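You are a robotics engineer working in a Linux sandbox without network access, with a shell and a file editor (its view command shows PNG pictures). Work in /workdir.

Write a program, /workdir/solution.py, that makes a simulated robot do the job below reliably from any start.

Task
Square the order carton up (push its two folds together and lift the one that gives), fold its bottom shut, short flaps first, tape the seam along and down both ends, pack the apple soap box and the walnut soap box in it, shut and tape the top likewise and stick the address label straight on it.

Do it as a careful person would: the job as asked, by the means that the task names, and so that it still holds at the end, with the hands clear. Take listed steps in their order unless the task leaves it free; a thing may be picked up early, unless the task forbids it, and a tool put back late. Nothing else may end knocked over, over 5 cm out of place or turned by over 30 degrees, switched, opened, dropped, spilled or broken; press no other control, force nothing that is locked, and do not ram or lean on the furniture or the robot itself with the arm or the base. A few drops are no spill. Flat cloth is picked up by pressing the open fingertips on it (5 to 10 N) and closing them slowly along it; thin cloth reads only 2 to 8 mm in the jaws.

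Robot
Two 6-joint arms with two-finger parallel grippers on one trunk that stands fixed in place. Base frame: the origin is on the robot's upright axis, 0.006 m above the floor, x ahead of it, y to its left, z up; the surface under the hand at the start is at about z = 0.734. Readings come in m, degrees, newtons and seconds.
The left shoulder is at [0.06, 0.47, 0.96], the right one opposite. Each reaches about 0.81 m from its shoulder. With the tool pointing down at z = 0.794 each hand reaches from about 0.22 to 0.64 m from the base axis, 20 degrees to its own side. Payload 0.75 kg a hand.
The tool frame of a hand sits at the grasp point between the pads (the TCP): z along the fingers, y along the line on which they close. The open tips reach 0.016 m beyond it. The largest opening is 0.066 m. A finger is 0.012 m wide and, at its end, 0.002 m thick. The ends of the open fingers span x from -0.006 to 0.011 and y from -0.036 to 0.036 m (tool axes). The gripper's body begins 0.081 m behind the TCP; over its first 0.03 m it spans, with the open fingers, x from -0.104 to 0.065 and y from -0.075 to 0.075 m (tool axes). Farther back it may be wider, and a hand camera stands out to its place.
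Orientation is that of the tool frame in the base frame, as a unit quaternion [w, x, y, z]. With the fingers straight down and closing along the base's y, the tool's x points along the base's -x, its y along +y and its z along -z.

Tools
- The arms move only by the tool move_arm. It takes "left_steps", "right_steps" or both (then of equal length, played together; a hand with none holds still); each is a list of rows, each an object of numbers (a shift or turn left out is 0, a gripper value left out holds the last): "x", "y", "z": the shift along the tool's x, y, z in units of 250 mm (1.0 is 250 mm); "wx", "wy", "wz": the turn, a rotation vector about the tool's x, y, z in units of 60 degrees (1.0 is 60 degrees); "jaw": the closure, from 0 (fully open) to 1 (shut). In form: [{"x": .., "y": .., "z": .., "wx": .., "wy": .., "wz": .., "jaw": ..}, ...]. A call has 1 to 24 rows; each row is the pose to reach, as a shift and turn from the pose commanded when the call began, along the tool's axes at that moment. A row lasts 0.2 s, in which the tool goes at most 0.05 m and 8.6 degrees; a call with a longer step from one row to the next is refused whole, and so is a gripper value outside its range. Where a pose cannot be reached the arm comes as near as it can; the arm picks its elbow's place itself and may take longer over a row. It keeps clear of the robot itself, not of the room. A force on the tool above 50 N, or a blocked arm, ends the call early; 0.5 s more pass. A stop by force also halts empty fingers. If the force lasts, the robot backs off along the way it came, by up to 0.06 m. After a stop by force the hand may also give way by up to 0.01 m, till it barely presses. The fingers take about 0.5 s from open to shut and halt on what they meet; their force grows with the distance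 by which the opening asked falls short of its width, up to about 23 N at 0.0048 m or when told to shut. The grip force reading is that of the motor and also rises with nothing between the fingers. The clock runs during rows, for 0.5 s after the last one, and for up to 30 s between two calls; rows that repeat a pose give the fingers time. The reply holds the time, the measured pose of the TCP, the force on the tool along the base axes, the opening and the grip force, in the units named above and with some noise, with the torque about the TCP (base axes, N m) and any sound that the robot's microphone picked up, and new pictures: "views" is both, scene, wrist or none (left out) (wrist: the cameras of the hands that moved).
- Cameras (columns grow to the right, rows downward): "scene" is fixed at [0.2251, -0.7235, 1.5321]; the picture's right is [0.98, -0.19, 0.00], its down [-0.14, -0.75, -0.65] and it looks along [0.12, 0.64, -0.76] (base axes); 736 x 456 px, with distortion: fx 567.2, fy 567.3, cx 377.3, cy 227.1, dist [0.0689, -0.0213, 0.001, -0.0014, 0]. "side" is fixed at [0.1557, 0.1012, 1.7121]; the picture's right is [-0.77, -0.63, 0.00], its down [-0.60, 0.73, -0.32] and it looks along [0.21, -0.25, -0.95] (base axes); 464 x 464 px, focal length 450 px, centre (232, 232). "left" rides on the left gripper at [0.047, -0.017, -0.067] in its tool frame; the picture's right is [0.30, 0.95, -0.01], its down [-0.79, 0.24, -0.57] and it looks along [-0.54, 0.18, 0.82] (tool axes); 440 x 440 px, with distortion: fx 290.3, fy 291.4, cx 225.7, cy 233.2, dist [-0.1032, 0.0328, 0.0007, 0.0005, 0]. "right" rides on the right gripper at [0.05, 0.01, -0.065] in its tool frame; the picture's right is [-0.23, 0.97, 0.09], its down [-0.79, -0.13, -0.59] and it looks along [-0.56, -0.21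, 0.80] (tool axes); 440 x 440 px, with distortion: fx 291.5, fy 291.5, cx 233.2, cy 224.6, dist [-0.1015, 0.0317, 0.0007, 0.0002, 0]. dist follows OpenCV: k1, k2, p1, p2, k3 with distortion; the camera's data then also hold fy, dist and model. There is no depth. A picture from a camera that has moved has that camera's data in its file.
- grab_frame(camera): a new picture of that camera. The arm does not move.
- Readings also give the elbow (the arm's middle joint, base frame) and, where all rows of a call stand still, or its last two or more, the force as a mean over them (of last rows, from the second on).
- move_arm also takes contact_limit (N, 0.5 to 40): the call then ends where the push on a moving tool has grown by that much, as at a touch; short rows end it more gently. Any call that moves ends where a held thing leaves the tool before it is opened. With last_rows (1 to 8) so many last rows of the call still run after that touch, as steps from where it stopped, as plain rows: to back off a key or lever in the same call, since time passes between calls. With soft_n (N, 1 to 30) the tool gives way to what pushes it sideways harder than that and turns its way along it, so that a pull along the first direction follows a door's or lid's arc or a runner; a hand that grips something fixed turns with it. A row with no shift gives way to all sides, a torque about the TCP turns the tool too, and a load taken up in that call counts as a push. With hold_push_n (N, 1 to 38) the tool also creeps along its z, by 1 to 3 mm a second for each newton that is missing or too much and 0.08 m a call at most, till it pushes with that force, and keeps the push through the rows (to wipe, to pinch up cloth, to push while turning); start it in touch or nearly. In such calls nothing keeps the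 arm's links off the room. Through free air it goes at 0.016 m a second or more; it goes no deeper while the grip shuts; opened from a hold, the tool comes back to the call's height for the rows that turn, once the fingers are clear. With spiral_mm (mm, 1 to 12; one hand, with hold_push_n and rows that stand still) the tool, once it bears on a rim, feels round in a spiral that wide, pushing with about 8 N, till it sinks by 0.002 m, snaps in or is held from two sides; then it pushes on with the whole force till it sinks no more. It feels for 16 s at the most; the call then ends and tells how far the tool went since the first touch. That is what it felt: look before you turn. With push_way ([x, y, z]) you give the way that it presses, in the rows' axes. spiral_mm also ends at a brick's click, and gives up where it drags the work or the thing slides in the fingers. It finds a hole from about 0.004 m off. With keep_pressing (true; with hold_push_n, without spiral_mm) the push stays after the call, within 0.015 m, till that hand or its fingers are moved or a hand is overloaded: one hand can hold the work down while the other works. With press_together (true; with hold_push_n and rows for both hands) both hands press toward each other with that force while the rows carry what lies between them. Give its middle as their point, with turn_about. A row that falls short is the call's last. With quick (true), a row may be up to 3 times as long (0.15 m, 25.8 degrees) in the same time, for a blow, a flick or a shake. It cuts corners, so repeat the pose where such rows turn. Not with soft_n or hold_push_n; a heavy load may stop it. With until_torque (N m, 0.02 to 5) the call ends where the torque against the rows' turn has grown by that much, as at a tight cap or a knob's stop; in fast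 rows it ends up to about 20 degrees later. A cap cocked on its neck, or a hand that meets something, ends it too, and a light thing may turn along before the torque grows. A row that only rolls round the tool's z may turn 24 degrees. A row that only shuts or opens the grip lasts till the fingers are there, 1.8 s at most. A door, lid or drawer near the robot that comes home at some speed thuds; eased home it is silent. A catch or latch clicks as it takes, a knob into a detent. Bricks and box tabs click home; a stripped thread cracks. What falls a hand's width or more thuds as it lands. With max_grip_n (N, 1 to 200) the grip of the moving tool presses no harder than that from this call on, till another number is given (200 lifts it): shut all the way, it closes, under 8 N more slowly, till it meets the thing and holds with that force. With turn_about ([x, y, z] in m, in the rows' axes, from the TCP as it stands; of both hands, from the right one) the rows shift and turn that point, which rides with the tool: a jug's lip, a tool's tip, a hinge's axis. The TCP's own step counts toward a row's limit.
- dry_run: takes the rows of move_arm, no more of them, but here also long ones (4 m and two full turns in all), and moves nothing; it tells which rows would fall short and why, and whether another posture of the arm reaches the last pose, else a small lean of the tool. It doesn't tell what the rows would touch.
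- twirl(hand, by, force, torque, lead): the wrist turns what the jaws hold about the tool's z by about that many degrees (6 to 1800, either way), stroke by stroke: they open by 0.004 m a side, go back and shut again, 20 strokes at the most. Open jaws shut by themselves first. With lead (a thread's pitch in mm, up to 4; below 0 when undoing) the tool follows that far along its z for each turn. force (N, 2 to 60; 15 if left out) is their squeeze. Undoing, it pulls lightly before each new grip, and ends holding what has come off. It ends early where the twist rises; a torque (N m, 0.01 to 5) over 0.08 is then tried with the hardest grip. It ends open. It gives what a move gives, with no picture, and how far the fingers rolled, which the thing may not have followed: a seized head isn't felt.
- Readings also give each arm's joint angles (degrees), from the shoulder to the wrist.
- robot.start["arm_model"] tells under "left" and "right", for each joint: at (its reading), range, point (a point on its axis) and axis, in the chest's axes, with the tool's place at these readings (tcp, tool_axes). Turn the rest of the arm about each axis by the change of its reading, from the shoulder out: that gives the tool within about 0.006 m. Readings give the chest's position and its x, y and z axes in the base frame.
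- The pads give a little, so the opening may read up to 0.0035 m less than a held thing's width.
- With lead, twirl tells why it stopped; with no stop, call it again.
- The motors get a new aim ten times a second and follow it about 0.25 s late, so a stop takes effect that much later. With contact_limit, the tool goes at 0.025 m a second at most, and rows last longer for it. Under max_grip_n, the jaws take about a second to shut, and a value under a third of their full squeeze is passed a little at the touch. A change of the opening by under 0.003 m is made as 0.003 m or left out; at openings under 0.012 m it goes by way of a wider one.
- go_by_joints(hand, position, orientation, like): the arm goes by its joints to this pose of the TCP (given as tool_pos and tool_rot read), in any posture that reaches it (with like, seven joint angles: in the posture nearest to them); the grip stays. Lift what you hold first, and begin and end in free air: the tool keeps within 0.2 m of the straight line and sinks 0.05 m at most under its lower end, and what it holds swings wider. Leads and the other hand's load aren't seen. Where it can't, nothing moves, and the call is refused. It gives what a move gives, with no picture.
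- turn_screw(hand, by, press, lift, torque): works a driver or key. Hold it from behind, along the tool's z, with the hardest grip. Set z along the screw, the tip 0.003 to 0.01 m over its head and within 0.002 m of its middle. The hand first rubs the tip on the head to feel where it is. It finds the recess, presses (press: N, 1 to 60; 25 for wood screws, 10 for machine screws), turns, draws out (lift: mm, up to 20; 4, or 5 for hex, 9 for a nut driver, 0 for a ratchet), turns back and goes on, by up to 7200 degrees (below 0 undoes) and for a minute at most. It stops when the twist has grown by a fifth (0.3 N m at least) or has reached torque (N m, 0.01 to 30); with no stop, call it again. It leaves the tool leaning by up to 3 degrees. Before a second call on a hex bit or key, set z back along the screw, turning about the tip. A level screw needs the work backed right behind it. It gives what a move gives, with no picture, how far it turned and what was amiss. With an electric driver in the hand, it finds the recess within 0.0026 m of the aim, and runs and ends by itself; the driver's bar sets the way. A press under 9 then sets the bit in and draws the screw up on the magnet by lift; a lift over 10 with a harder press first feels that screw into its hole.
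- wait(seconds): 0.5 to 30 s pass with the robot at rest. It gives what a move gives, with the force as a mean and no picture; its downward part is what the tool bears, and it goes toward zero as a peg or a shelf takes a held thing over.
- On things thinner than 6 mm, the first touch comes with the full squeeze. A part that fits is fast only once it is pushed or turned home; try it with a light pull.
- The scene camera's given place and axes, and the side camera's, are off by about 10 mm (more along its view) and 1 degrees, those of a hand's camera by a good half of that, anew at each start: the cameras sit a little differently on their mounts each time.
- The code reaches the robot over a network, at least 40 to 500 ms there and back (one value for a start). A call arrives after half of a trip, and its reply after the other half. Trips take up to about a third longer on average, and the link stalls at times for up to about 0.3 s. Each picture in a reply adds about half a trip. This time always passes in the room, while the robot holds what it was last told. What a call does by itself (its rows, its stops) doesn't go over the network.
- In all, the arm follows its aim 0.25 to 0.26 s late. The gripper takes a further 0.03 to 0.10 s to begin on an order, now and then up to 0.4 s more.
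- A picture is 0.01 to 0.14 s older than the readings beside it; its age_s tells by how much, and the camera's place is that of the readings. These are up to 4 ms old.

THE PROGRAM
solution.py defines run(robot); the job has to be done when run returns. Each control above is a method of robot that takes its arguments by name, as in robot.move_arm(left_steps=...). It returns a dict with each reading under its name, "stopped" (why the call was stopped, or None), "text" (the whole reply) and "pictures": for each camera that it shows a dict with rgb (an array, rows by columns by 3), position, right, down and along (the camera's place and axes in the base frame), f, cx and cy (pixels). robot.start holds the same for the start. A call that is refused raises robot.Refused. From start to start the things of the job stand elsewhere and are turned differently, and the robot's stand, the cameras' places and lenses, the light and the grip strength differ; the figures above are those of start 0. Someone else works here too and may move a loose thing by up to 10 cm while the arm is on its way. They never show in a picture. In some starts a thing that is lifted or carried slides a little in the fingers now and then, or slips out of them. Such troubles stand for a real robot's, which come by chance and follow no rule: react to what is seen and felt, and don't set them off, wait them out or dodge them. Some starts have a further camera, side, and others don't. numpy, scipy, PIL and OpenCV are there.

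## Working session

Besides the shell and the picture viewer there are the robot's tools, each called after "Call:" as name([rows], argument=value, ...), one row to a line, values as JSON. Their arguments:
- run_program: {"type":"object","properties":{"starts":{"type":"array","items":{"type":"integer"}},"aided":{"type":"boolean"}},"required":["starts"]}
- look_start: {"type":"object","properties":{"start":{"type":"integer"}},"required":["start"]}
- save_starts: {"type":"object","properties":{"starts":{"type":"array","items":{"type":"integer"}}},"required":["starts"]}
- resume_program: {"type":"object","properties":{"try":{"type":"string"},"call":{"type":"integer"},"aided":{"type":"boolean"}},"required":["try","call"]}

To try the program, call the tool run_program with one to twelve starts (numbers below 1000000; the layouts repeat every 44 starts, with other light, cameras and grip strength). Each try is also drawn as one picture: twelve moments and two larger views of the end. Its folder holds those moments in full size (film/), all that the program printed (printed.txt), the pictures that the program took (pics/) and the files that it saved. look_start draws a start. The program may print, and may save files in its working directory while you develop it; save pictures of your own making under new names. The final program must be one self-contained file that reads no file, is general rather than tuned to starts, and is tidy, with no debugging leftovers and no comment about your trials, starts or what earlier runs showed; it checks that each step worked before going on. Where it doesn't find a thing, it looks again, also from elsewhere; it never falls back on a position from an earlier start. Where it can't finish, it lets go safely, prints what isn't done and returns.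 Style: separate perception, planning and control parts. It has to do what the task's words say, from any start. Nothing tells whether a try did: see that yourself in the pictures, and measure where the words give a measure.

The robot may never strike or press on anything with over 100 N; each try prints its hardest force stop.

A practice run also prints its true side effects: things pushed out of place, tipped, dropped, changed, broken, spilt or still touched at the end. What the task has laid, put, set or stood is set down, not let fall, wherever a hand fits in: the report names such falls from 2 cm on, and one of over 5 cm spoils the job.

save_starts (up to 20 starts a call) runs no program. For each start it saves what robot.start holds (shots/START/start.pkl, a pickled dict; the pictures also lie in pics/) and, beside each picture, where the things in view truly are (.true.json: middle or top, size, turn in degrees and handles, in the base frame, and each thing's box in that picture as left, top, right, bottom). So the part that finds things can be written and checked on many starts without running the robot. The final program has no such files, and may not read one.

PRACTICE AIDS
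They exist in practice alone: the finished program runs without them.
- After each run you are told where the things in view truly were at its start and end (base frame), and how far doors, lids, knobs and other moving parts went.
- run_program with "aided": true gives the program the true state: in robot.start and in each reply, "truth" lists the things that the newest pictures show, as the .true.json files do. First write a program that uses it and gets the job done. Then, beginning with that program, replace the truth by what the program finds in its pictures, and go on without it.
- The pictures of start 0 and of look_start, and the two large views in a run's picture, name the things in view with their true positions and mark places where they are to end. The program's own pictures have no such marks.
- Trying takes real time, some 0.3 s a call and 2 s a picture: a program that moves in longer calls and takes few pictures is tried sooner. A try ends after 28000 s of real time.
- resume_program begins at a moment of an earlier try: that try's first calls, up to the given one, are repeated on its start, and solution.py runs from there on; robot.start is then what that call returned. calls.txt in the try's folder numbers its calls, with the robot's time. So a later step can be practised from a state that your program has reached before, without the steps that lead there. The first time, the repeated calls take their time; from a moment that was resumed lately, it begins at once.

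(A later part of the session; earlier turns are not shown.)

View /workdir/pics/m.png

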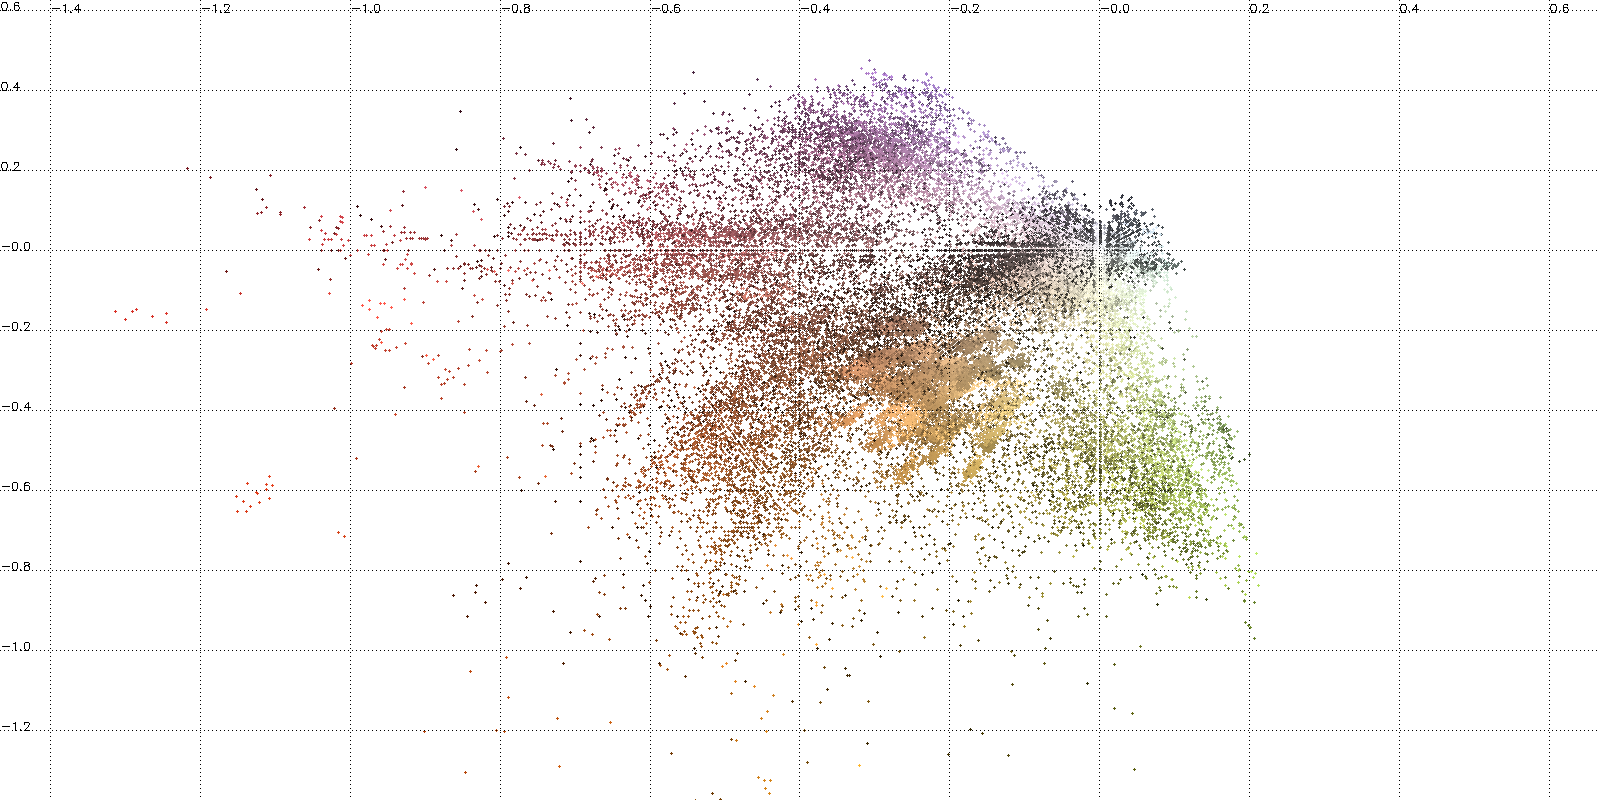

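```bash
cd /workdir && ls && wc -l src/*.py && cat src/10_geometry.py src/20_robot.py
```

```text
dev
pics
runs
shots
solution.py
src
start0
  162 src/10_geometry.py
   96 src/20_robot.py
  213 src/30_vision.py
  140 src/40_things.py
  167 src/50_perception.py
  778 total
import copy

import cv2
import numpy as np
from scipy import ndimage
from scipy.optimize import least_squares
from scipy.sparse.csgraph import shortest_path
from scipy.spatial.transform import Rotation

# ======================================================================================
# Geometry
# ======================================================================================

X, Y, UP = np.eye(3)


class Trouble(Exception):
    """A step could not be planned, or did not come out as it should."""


def unit(v):
    v = np.asarray(v, float)
    return v / np.linalg.norm(v, axis=-1, keepdims=True)


def level(v):
    return unit(np.asarray(v, float) * [1, 1, 0])


def sin(degrees):
    return np.sin(np.radians(degrees))


def cos(degrees):
    return np.cos(np.radians(degrees))


def heading(degrees):
    return np.array([cos(degrees), sin(degrees), 0.0])


def azimuth(v):
    return np.degrees(np.arctan2(v[1], v[0]))


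def wrap(degrees, period=360):
    return (degrees + period / 2) % period - period / 2


def spin(axis, angle):
    """Rotation matrices about a coordinate axis (0, 1 or 2); angles in radians."""
    angle = np.asarray(angle, float)
    i, j = (axis + 1) % 3, (axis + 2) % 3
    R = np.zeros(angle.shape + (3, 3))
    R[..., axis, axis] = 1
    R[..., i, i] = R[..., j, j] = np.cos(angle)
    R[..., j, i] = np.sin(angle)
    R[..., i, j] = -R[..., j, i]
    return R


def pose(p=(0, 0, 0), R=np.eye(3)):
    p, R = np.asarray(p, float), np.asarray(R, float)
    T = np.zeros(np.broadcast_shapes(p.shape[:-1], R.shape[:-2]) + (4, 4))
    T[..., :3, :3], T[..., :3, 3], T[..., 3, 3] = R, p, 1
    return T


def inverse(T):
    return np.linalg.inv(T)


def apply(T, points):
    return np.asarray(points, float) @ T[:3, :3].T + T[:3, 3]


def rotation(axis, degrees):
    return Rotation.from_rotvec(unit(axis) * np.radians(degrees)).as_matrix()


def about(point, axis, degrees):
    """The motion that turns about a line."""
    R = rotation(axis, degrees)
    return pose(point - R @ point, R)


def shifted(T, by):
    return pose(by) @ T


def axes(z, y):
    """The orientation with this z axis whose y axis is nearest to the given one."""
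    z = unit(z)
    y = unit(y - z * np.dot(y, z))
    return np.column_stack([np.cross(y, z), y, z])


def twist(T):
    """A pose as shift and rotation vector."""
    return np.concatenate([T[..., :3, 3], Rotation.from_matrix(T[..., :3, :3]).as_rotvec()], -1)


def untwist(v):
    return pose(v[..., :3], Rotation.from_rotvec(v[..., 3:]).as_matrix())


def between(A, B, parts):
    """Poses on the straight way from A to B."""
    return A @ untwist(np.multiply.outer(parts, twist(inverse(A) @ B)))


def steps_needed(A, B, step, turn):
    v = twist(inverse(A) @ B)
    return int(max(1, np.ceil(np.linalg.norm(v[:3]) / step - 1e-6), np.ceil(np.degrees(np.linalg.norm(v[3:])) / turn - 1e-6)))


class Boxes:
    """A set of oriented boxes: poses T (..., n, 4, 4) and half sizes (n, 3)."""

    def __init__(self, T=np.zeros((0, 4, 4)), half=np.zeros((0, 3))):
        self.T, self.half = T, half

    @classmethod
    def spanning(cls, *spans):
        """From rows (x0, x1, y0, y1, z0, z1)."""
        spans = np.array(spans, float).reshape(-1, 3, 2)
        return cls(pose(spans.mean(2)), abs(spans[..., 1] - spans[..., 0]) / 2)

    def at(self, T):
        return Boxes(T[..., None, :, :] @ self.T, self.half)

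    def grown(self, by):
        return Boxes(self.T, self.half + by)

    def __add__(self, other):
        lead = np.broadcast_shapes(self.T.shape[:-3], other.T.shape[:-3])
        both = [np.broadcast_to(b.T, lead + b.T.shape[-3:]) for b in (self, other)]
        return Boxes(np.concatenate(both, -3), np.concatenate([self.half, other.half]))

    def corners(self):
        signs = np.array([[x, y, z] for x in (-1, 1) for y in (-1, 1) for z in (-1, 1)])
        return (signs * self.half[:, None]) @ np.swapaxes(self.T[..., :3, :3], -1, -2) + self.T[..., None, :3, 3]

    def clearance(self, other, enough=0.06):
        """The least gap to the other boxes (separating axes; below 0 they overlap), for each leading index."""
        lead = np.broadcast_shapes(self.T.shape[:-3], other.T.shape[:-3])
        least = np.full(int(np.prod(lead)), enough)
        if not len(self.half) or not len(other.half):
            return least.reshape(lead)
        A, B = (np.broadcast_to(b.T, lead + b.T.shape[-3:]).reshape((-1,) + b.T.shape[-3:]) for b in (self, other))
        offset = (A[:, None, :, :3, 3] - B[:, :, None, :3, 3]) @ B[:, :, :3, :3]
        rough = np.linalg.norm(np.maximum(abs(offset) - other.half[:, None], 0), axis=-1) - np.linalg.norm(self.half, axis=1)
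        k, j, i = np.nonzero(rough < enough)
        t, a, b = offset[k, j, i], other.half[j], self.half[i]
        R = np.swapaxes(B[k, j, :3, :3], 1, 2) @ A[k, i, :3, :3]
        S, n1, n2 = abs(R), [1, 2, 0], [2, 0, 1]
        faces_a = abs(t) - a - (S * b[:, None]).sum(2)
        faces_b = abs((t[:, :, None] * R).sum(1)) - b - (S * a[:, :, None]).sum(1)
        edges = (abs(t[:, n2, None] * R[:, n1] - t[:, n1, None] * R[:, n2]) - a[:, n1, None] * S[:, n2] - a[:, n2, None] * S[:, n1]
                 - b[:, None, n1] * S[:, :, n2] - b[:, None, n2] * S[:, :, n1] - 1e-5) / np.sqrt(np.maximum(1 - R * R, 1e-10))
        np.minimum.at(least, k, np.hstack([faces_a, faces_b, edges.reshape(-1, 9)]).max(1))
        return least.reshape(lead)


# ======================================================================================
# The robot's model
# ======================================================================================

HANDS = ("left", "right")
OTHER = {"left": "right", "right": "left"}
LIMITS = np.radians([[-175, 175], [-104, 70], [2, 178], [-175, 175], [-105, 126], [-175, 175]])
STIFFNESS = np.array([68.0, 220, 200, 30, 50, 6])  # N m / rad
UPPER_ARM, FOREARM, HAND_LENGTH = np.array([0.06, 0, 0.3]), 0.3, 0.2
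TIP = 0.0145  # how far the fingertips reach beyond the TCP
OPEN = 0.066

LINK_BOXES = (Boxes.spanning((-0.02, 0.02, -0.045, 0.045, 0.08, 0.31), (0, 0.085, -0.055, 0.055, 0.275, 0.325)),
              Boxes.spanning((-0.022, 0.022, -0.05, 0.05, -0.02, 0.07), (-0.022, 0.022, -0.022, 0.022, 0.07, 0.2)),
              Boxes.spanning((-0.038, 0.02, -0.032, 0.032, -0.1, 0.018)),
              Boxes.spanning((-0.038, 0.02, -0.026, 0.026, 0, 0.07)))
HAND_BOXES = Boxes.spanning((-0.037, 0.017, -0.018, 0.018, -0.145, -0.1),  # motor
                            (-0.017, 0.024, -0.075, 0.075, -0.107, -0.081),  # rail
                            (-0.114, -0.062, -0.022, 0.022, -0.145, -0.1),  # block on the back
                            (-0.07, -0.03, -0.015, 0.015, -0.143, -0.12),  # its bracket
                            (0.024, 0.065, -0.028, 0.028, -0.09, -0.055))  # camera
STAND = Boxes.spanning((-0.3, 0.195, -0.58, 0.58, 0.795, 0.835), (-0.3, -0.17, -0.05, 0.05, 0.83, 1.7),
                       (-0.05, 0.125, 0.405, 0.535, 0.83, 0.96), (-0.05, 0.125, -0.535, -0.405, 0.83, 0.96))


def finger_boxes(gap, tips=True):
    parts = [(0.03, 0.01, 0.036, -0.081, -0.04), (0.023, 0.006, 0.025, -0.04, -0.022),
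             (0.016, 0.003, 0.016, -0.022, -0.004), (0.009, 0, 0.006, -0.004, TIP)]
    return Boxes.spanning(*[(-wide, wide, s * (gap / 2 + inner), s * (gap / 2 + outer), z0, z1)
                            for wide, inner, outer, z0, z1 in parts[:4 if tips else 2] for s in (-1, 1)])


def finger_wedges(gap):
    """The corners of a snug hull round each finger, in the tool's frame."""
    return np.array([[(x * wide + 0.0015, s * (gap / 2 + y), z) for wide, ys, z in
                      ((0.0055, (-0.002, 0.005), TIP + 0.003), (0.036, (0.005, 0.04), -0.055)) for x in (-1, 1) for y in ys]
                     for s in (-1, 1)])


class Arm:
    """Kinematics of one arm in terms of its joint readings, corrected by what calibration has found."""

    def __init__(self, hand):
        self.hand, self.sign = hand, 1 if hand == "right" else -1
        self.shoulder = np.array([0.06, -0.47 * self.sign, 0.96])
        self.base, self.offsets = pose(self.shoulder), np.zeros(6)

    def links(self, q):
        """Frames of upper arm, forearm, rolled forearm, wrist and tool for joint readings q (..., 6)."""
        q = q + self.offsets
        waist = spin(2, self.sign * q[..., 0])
        upper, fore = waist @ spin(1, q[..., 1]), waist @ spin(1, q[..., 1] + q[..., 2])
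        elbow = upper @ UPPER_ARM
        wrist = elbow + FOREARM * fore[..., 2]
        rolled = fore @ spin(2, self.sign * q[..., 3])
        bent = rolled @ spin(1, q[..., 4])
        tool = bent @ spin(2, self.sign * q[..., 5])
        places = np.stack([0 * elbow, elbow, wrist, wrist, wrist + HAND_LENGTH * tool[..., 2]], -2)
        return self.base @ pose(places, np.stack([upper, fore, rolled, bent, tool], -3))

    def forward(self, q):
        return self.links(q)[..., 4, :, :]

    def backward(self, T, flipped=False):
        """Joint readings for tool poses T (..., 4, 4), with the wrist bent one way or the other; NaN out of reach."""
        T = inverse(self.base) @ T
        s, g, R = self.sign, -1 if flipped else 1, T[..., :3, :3]
        d = T[..., :3, 3] - HAND_LENGTH * R[..., 2]
        waist, out, upper = np.arctan2(d[..., 1], d[..., 0]), np.hypot(d[..., 0], d[..., 1]), np.linalg.norm(UPPER_ARM)
        c = (out ** 2 + d[..., 2] ** 2 - upper ** 2 - FOREARM ** 2) / (2 * upper * FOREARM)
        elbow = np.arccos(np.where(abs(c) <= 1, c, np.nan))
        slope = np.arctan2(out, d[..., 2]) - np.arctan2(FOREARM * np.sin(elbow), upper + FOREARM * c)
        shoulder = slope - np.arctan2(UPPER_ARM[0], UPPER_ARM[2])
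        M = np.swapaxes(spin(2, waist) @ spin(1, slope + elbow), -1, -2) @ R
        wrist = (s * np.arctan2(g * M[..., 1, 2], g * M[..., 0, 2]), g * np.arccos(np.clip(M[..., 2, 2], -1, 1)),
                 s * np.arctan2(g * M[..., 2, 1], -g * M[..., 2, 0]))
        return np.stack([s * waist, shoulder, slope + elbow - shoulder, *wrist], -1) - self.offsets

    def give(self, q, force, at=(0, 0, TIP)):
        """How far the soft joints give under a force (base axes) on a point of the tool."""
        F = self.links(q)
        point = F[..., 4, :3, :] @ [*at, 1]
        directions = np.stack([np.broadcast_to(self.sign * UP, point.shape), F[..., 0, :3, 1], F[..., 0, :3, 1],
                               self.sign * F[..., 1, :3, 2], F[..., 2, :3, 1], self.sign * F[..., 4, :3, 2]], -2)
        levers = point[..., None, :] - F[..., :3, 3][..., [0, 0, 1, 2, 2, 2], :]
        return (np.cross(levers, np.asarray(force, float)[..., None, :]) * directions).sum(-1) / STIFFNESS

    def boxes(self, q, gap, tips=True, load=Boxes()):
        """The arm as boxes; load is what it carries, in the tool's frame."""
        F = self.links(q)
        boxes = (HAND_BOXES + finger_boxes(gap, tips) + load).at(F[..., 4, :, :])
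        for i, link in enumerate(LINK_BOXES):
            boxes = boxes + link.at(F[..., i, :, :])
        return boxes
```

```bash
cd /workdir && cat src/30_vision.py src/40_things.py
```

```text
# ======================================================================================
# Perception: pictures, and fitting the outlines of known things to their edges
# ======================================================================================

DIRECTIONS = 12  # edges are sorted into so many directions


class Outline:
    """Points on the edges of a thing, with the edge's direction and the normals of the two faces that meet there."""

    def __init__(self, points, along, faces):
        self.points = np.asarray(points, float)
        self.along = np.broadcast_to(along, self.points.shape)
        self.faces = np.broadcast_to(faces, (len(self.points), 2, 3))

    @classmethod
    def line(cls, a, b, count, faces=(UP, UP)):
        a, b = np.asarray(a, float), np.asarray(b, float)
        return cls(a + np.outer((np.arange(count) + 0.5) / count, b - a), unit(b - a), faces)

    @classmethod
    def circle(cls, centre, radius, count, start=0, stop=360):
        turns = spin(2, np.radians(start + (stop - start) * (np.arange(count) + 0.5) / count))
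        return cls(centre + radius * turns[..., 0], turns[..., 1], (UP, UP))

    @classmethod
    def polygon(cls, corners, spacing, face=UP):
        corners = np.asarray(corners, float)
        return cls.joined([cls.line(a, b, int(np.linalg.norm(b - a) / spacing + 0.53), (face, face))
                           for a, b in zip(corners, np.roll(corners, -1, 0))])

    @classmethod
    def box(cls, half, spacing):
        lines, E = [], np.eye(3)
        for i, j, k in ((0, 1, 2), (1, 2, 0), (2, 0, 1)):
            for s, t in ((1, 1), (1, -1), (-1, 1), (-1, -1)):
                middle = (s * E[j] + t * E[k]) * half
                lines.append(cls.line(middle - E[i] * half, middle + E[i] * half, int(2 * half[i] / spacing), (s * E[j], t * E[k])))
        return cls.joined(lines)

    @classmethod
    def joined(cls, parts):
        return cls(*(np.concatenate([getattr(p, name) for p in parts]) for name in ("points", "along", "faces")))

    def at(self, T):
        return Outline(apply(T, self.points), self.along @ T[:3, :3].T, self.faces @ T[:3, :3].T)

    def __getitem__(self, which):
        return Outline(self.points[which], self.along[which], self.faces[which])


def hidden(points, eye, solids):
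    """Which points lie behind one of the boxes."""
    R, centre = solids.T[:, :3, :3], solids.T[:, None, :3, 3]
    start, ray = (eye - centre) @ R, (points - eye) @ R + 1e-12
    half = np.maximum(solids.half[:, None] - 0.0004, 1e-4) * np.sign(ray)
    enter, leave = ((-half - start) / ray).max(2), ((half - start) / ray).min(2)
    return ((enter < leave) & (enter < 1) & (leave > 0)).any(0)


class View:
    """An undistorted picture with its camera. T is where the camera truly is, as far as known."""

    def __init__(self, name, picture, joints, gaps):
        self.name, self.joints, self.gaps = name, joints, gaps
        self.focal = np.array([picture["f"], picture.get("fy", picture["f"])], float)
        self.centre = np.array([picture["cx"], picture["cy"]], float)
        R = Rotation.from_matrix(np.column_stack([picture["right"], picture["down"], picture["along"]])).as_matrix()
        self.given = self.T = pose(picture["position"], R)
        rgb = np.ascontiguousarray(picture["rgb"], np.uint8)
        self.size = np.array(rgb.shape[1::-1])
        K = np.array([[self.focal[0], 0, self.centre[0]], [0, self.focal[1], self.centre[1]], [0, 0, 1]])
        source = cv2.initUndistortRectifyMap(K, np.asarray(picture.get("dist", np.zeros(5)), float), None, K,
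                                             rgb.shape[1::-1], cv2.CV_32FC2)[0]
        self.rgb = cv2.remap(rgb, source, None, cv2.INTER_CUBIC, borderMode=cv2.BORDER_REPLICATE)
        self.inside = ndimage.binary_erosion(((source >= 0) & (source <= self.size - 1)).all(2), iterations=3)
        self.clear = self.inside
        self.tone = np.log(cv2.GaussianBlur(self.rgb.astype(np.float32), (0, 0), 0.7) + 30)
        self.slopes = [cv2.Scharr(self.tone, -1, dx, 1 - dx, scale=1 / 32) for dx in (1, 0)]
        self._distances = None

    @property
    def eye(self):
        return self.T[:3, 3]

    def pixels(self, seen):
        return self.centre + self.focal * seen[..., :2] / np.maximum(seen[..., 2:], 1e-4)

    def project(self, points):
        return self.pixels((points - self.eye) @ self.T[:3, :3])

    def on_level(self, pixels, z):
        """Where the rays through these pixels meet the level plane at height z."""
        flat = (np.asarray(pixels, float) - self.centre) / self.focal
        rays = flat @ self.T[:3, :2].T + self.T[:3, 2]
        return self.eye + rays * (z - self.eye[2]) / np.minimum(rays[..., 2:], -1e-3)

    def index(self, pixels):
        whole = np.clip(pixels + 0.5, 0, self.size - 1).astype(int)
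        return whole[..., 1], whole[..., 0]

    def cover(self, hulls):
        """Leave out the parts of the picture that these convex bodies (given by their corners) fill."""
        covered = np.zeros(self.inside.shape, np.uint8)
        for corners in (hulls - self.eye) @ self.T[:3, :3]:
            front, behind = corners[corners[:, 2] > 0.01], corners[corners[:, 2] <= 0.01]
            cuts = [a + (b - a) * (a[2] - 0.01) / (a[2] - b[2]) for a in front for b in behind]
            if len(front):
                cv2.fillConvexPoly(covered, cv2.convexHull(self.pixels(np.vstack([front, *cuts])).astype(np.int32)), 1)
        self.clear = self.inside & (covered == 0)

    def sees(self, outline, solids):
        sight = unit(self.eye - outline.points)
        facing = ((outline.faces * sight[:, None]).sum(2) > 0.08).any(1)
        return facing & ~hidden(outline.points, self.eye, solids) & (abs((sight * outline.along).sum(1)) < 0.95)

    def normals(self, outline):
        """Where an outline's points are in the picture, and the directions across it."""
        at = self.project(outline.points)
        return at, unit(self.project(outline.points + 1e-4 * outline.along) - at + 1e-12) @ [[0, 1], [-1, 0]]

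    @property
    def distances(self):
        """For faint and for strong edges of each direction: how far each pixel is from one."""
        if self._distances is None:
            dx, dy = self.slopes
            angle = 0.5 * np.arctan2(2 * cv2.blur((dx * dy).sum(2), (3, 3)), cv2.blur((dx * dx - dy * dy).sum(2), (3, 3)))
            grain = np.median(np.hypot(dx, dy).max(2))
            self._distances = np.empty((2, DIRECTIONS) + angle.shape, np.float16)
            for k, least in enumerate((max(0.018, 2.5 * grain), max(0.05, 5 * grain))):
                edges = cv2.Canny((dx * 4000).astype(np.int16), (dy * 4000).astype(np.int16),
                                  float(3000 * least), float(5000 * least), L2gradient=True) > 0
                for d in range(DIRECTIONS):
                    alike = edges & (abs(np.sin(angle - d * np.pi / DIRECTIONS)) < 0.27)
                    self._distances[k, d] = np.minimum(cv2.distanceTransform((~alike).astype(np.uint8), cv2.DIST_L2, 3), 99)
        return self._distances

    def support(self, at, normals, reach):
        """How well an edge within reach (pixels) bears out each point, from 0 to 1, and whether it is in sight."""
        rows, columns = self.index(at)
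        direction = np.round(np.arctan2(normals[..., 1], normals[..., 0]) * DIRECTIONS / np.pi).astype(int) % DIRECTIONS
        off = self.distances[:, direction, rows, columns].astype(np.float32) / reach
        clear = self.clear[rows, columns]
        return np.maximum(1 - off * off, 0).mean(0) * clear, clear

    def sample(self, image, at):
        values = cv2.remap(image, np.clip(at, -9, 9999).reshape(len(at), -1, 2).astype(np.float32), None, cv2.INTER_LINEAR)
        return values.reshape(at.shape[:-1] + image.shape[2:])

    def match(self, at, normals, reach):
        """For each point, the likeliest edge on its normal: where it is, and a weight."""
        offsets = np.arange(-np.ceil(2 * reach) - 1, np.ceil(2 * reach) + 2)
        probe = at[:, None] + offsets[:, None] * normals[:, None]
        aside = normals[:, None, ::-1] * [1.2, -1.2]
        dx, dy = (sum(self.sample(slope, probe + k * aside) for k in (-1, 0, 1)) / 3 for slope in self.slopes)
        nx, ny = normals.T[:, :, None, None]
        across = np.sqrt(((dx * nx + dy * ny) ** 2).mean(2))
        strength = np.maximum(across - 1.5 * np.sqrt(((dx * ny - dy * nx) ** 2).mean(2)), 0)[:, 1:-1]
        before, here, after = across[:, :-2], across[:, 1:-1], across[:, 2:]
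        place = offsets[1:-1] + 0.5 * (after - before) / np.maximum(2 * here - before - after, 1e-6)
        weight = (here >= before) * (here > after) * strength ** 2 / (strength ** 2 + 0.03 ** 2)
        best = np.arange(len(at)), (weight * np.exp(-0.5 * (place / reach) ** 2)).argmax(1)
        found = at + np.clip(place[best], -99, 99)[:, None] * normals
        return found, weight[best] * self.clear[self.index(at)] * ~claimed(at, normals, found)


def claimed(at, normals, found):
    """Which found edges lie clearly nearer to another, parallel line of the outline than to the one that sought them."""
    tangents = normals[:, ::-1] * [1, -1]
    across = abs(found @ normals.T - (at * normals).sum(1))
    along = abs(found @ tangents.T - (at * tangents).sum(1))
    return ((abs(normals @ normals.T) > 0.98) & (along < 7) & (across < np.diag(across)[:, None] - 0.6)).any(1)


def settle(arrange, x, views, reaches, steady=0.25):
    """Fit parameters to the edges in the views, by Gauss-Newton steps with fresh matches and a narrowing search.

    x is scaled so that its prior is a unit normal distribution. arrange(x) gives an outline, the boxes that may hide
    it and the pose of each view's camera. Each camera may besides be turned a little, by about steady degrees.
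    """
    turns = np.zeros((len(views), 3))

    def seen(x):
        outline, solids, cameras = arrange(x)
        return outline, solids, np.array(cameras) @ pose(R=Rotation.from_rotvec(np.radians(steady) * turns).as_matrix())

    for reach in reaches:
        outline, solids, cameras = seen(x)
        nudged = [seen(x + nudge) for nudge in 1e-4 * np.eye(len(x))]
        normal, gradient = np.eye(len(x) + turns.size), np.concatenate([x, turns.ravel()])
        for k, view in enumerate(views):
            view.T = cameras[k]
            shown = np.nonzero(view.sees(outline, solids) & view.clear[view.index(view.project(outline.points))])[0]
            if not len(shown):
                continue
            at, normals = view.normals(outline[shown])
            found, weight = view.match(at, normals, reach)
            local = (outline.points[shown] - view.eye) @ view.T[:3, :3]
            moved = [(o.points[shown] - T[k, :3, 3]) @ T[k, :3, :3] for o, _, T in nudged]
            moved += [local - 1e-4 * np.radians(steady) * np.cross(axis, local) for axis in np.eye(3)]
            J = ((view.pixels(np.array(moved)) - at) * normals).sum(2) / 1e-4
            miss = ((at - found) * normals).sum(1)
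            weight = weight / (1 + (miss / (0.8 * reach)) ** 2) ** 2
            columns = np.r_[:len(x), len(x) + 3 * k:len(x) + 3 * k + 3]
            normal[np.ix_(columns, columns)] += (J * weight) @ J.T
            gradient[columns] += J @ (weight * miss)
        step = np.linalg.solve(normal, gradient)
        x, turns = x - step[:len(x)], turns - step[len(x):].reshape(-1, 3)
    for view, camera in zip(views, arrange(x)[2]):
        view.T = camera
    return x


# ======================================================================================
# Perception: models of the things
# ======================================================================================

class Thing:
    """A thing on the table: x, y and yaw tell where, table how high the table is."""

    local_outline, local_solids = None, None

    def __init__(self, x, y, yaw, table):
        self.x, self.y, self.yaw, self.table = x, y, yaw, table

    def changed(self, **values):
        other = copy.copy(self)
        vars(other).update(values)
        return other

    @property
    def place(self):
        return np.array([self.x, self.y, self.table])

    @property
    def T(self):
        return pose(self.place, spin(2, np.radians(self.yaw)))

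    def outline(self):
        return self.local_outline.at(self.T)

    def solids(self):
        return self.local_solids.at(self.T)


LENGTH, WIDTH, HEIGHT, FLAP, CARD = 0.22, 0.15, 0.101, 0.075, 0.004
HINGES = np.array([HEIGHT / 2, HEIGHT / 2 - CARD] * 2)
WALLS = np.array([LENGTH, WIDTH] * 2)
PANELS = np.array([(w / 2, CARD / 2, h) for w, h in zip(WALLS, HINGES)] + [(w / 2 - 0.003, CARD / 2, FLAP / 2) for w in WALLS] * 2)


class Carton(Thing):
    """The carton, standing. Its own x runs along the seam and its z up.

    Walls 0 to 3 face -y, +x, +y and -x. corner is the angle between walls (90 when square), flap0 to flap3 tell how
    far the upper flaps are folded in, and below how far the lower ones are (0, or 90 when shut).
    """

    edges = [Outline.box(half, 0.0105) for half in PANELS]
    local_outline = Outline.joined(edges)
    panel_of = np.repeat(np.arange(12), [len(e.points) for e in edges])
    corner, below, flap0, flap1, flap2, flap3 = 90.0, 0.0, 0.0, 0.0, 0.0, 0.0

    @property
    def flaps(self):
        return np.array([self.flap0, self.flap1, self.flap2, self.flap3])

    @property
    def middle(self):
        """The frame in the middle of the four walls."""
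        return self.T @ pose((HEIGHT / 2 + (CARD / 2 if self.below else FLAP)) * UP)

    def walls(self):
        """Frames in the middle of the walls, with y inward."""
        side, turned = WIDTH / 2 * heading(self.corner), np.radians([0, self.corner, 180, 180 + self.corner])
        return self.middle @ pose([-side, LENGTH / 2 * X, side, -LENGTH / 2 * X], spin(2, turned)) @ pose(-CARD / 2 * Y)

    def hinges(self):
        """Frames in the middle of the upper flaps' creases, with x along them and y inward."""
        return self.walls() @ pose(np.outer(HINGES, UP))

    def solids(self):
        walls = self.walls()
        upper = walls @ pose(np.outer(HINGES, UP), spin(0, -np.radians(self.flaps))) @ pose(FLAP / 2 * UP)
        lower = walls @ pose(np.outer(-HINGES, UP), spin(0, np.radians(self.below))) @ pose(-FLAP / 2 * UP)
        return Boxes(np.concatenate([walls, upper, lower]), PANELS)

    def outline(self):
        """The panels' edges; where one panel runs on flat into the next, the edge faces nowhere."""
        T, local = self.solids().T[self.panel_of], self.local_outline
        R = np.swapaxes(T[:, :3, :3], 1, 2)
        rim, wall, level = local.faces.sum(1), self.panel_of % 4, self.panel_of // 4
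        bend = np.full(len(rim), 90.0)
        bend = np.where(rim[:, 2] == np.choose(level, [1, -1, 9]), abs(self.flaps[wall]), bend)
        bend = np.where(rim[:, 2] == np.choose(level, [-1, 9, 1]), self.below, bend)
        bend = np.where((level == 0) & (rim[:, 0] == (-1) ** wall), self.corner, bend)
        return Outline((local.points[:, None] @ R)[:, 0] + T[:, :3, 3], (local.along[:, None] @ R)[:, 0],
                       local.faces @ R * (bend > 20)[:, None, None])


class LyingCarton(Carton):
    """The carton lying on wall 0, flat or opened up. x and y tell where that wall's middle is, and yaw points to the
    fold that lifts. Its "upper" flaps are the bottom's."""

    corner = 2.0

    @property
    def middle(self):
        return self.T @ pose(CARD * UP, spin(0, np.pi / 2)) @ pose(WIDTH / 2 * heading(self.corner))


class Soap(Thing):
    """A soap box; size is its extent along its own x and y and upward."""

    size = (0.08, 0.054, 0.03)

    def solids(self):
        return Boxes((self.T @ pose(self.size[2] / 2 * UP))[None], np.array([self.size]) / 2)

    def outline(self):
        box = self.solids()
        return Outline.box(box.half[0], 0.005).at(box.T[0])


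class Feeder(Thing):
    """The label feeder; the label sticks out along its -y."""

    top, label_front = 0.0755, -0.083
    local_solids = Boxes.spanning((-0.0595, 0.0595, -0.049, 0.058, 0, 0.073), (-0.038, 0.038, -0.083, -0.049, 0.0735, 0.075))
    local_outline = Outline.joined([Outline.box(local_solids.half[0], 0.007).at(local_solids.T[0]), Outline.polygon(
        [(-0.038, -0.083, 0.0755), (0.038, -0.083, 0.0755), (0.038, 0.031, 0.0755), (-0.038, 0.031, 0.0755)], 0.006)])


class Leaflet(Thing):
    """The instruction sheet, which leans back along its y."""

    sheet = pose((0, -0.0965, 0), spin(0, np.radians(62.5)))
    local_solids = Boxes.spanning((-0.21, 0.21, 0, 0.297, -0.004, 0)).at(sheet)
    local_outline = Outline.polygon([(-0.21, 0, 0), (0.21, 0, 0), (0.21, 0.297, 0), (-0.21, 0.297, 0)], 0.012).at(sheet)


class Gun(Thing):
    """The tape gun, lying on its side plate. Its x runs from the handle's end to the roller."""

    roller = np.array([0.141, -0.05, 0.031])
    local_solids = Boxes.spanning((-0.152, -0.012, -0.0265, -0.0085, 0.013, 0.046), (0.11, 0.152, -0.06, -0.022, 0, 0.053))
    for corner in (0, 60, 120):
        local_solids += Boxes.spanning((-0.047, 0.047, -0.027, 0.027, 0, 0.054)).at(pose((0.038, 0.0075, 0), rotation(UP, corner)))
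    local_outline = Outline.joined([Outline.circle((0.038, 0.0075, 0.055), 0.0545, 44), Outline.circle((0.038, 0.0075, 0.055), 0.0375, 30),
                                    Outline.circle((0.141, -0.05, 0.056), 0.0125, 10),
                                    Outline.box(local_solids.half[0], 0.007).at(local_solids.T[0])])
```

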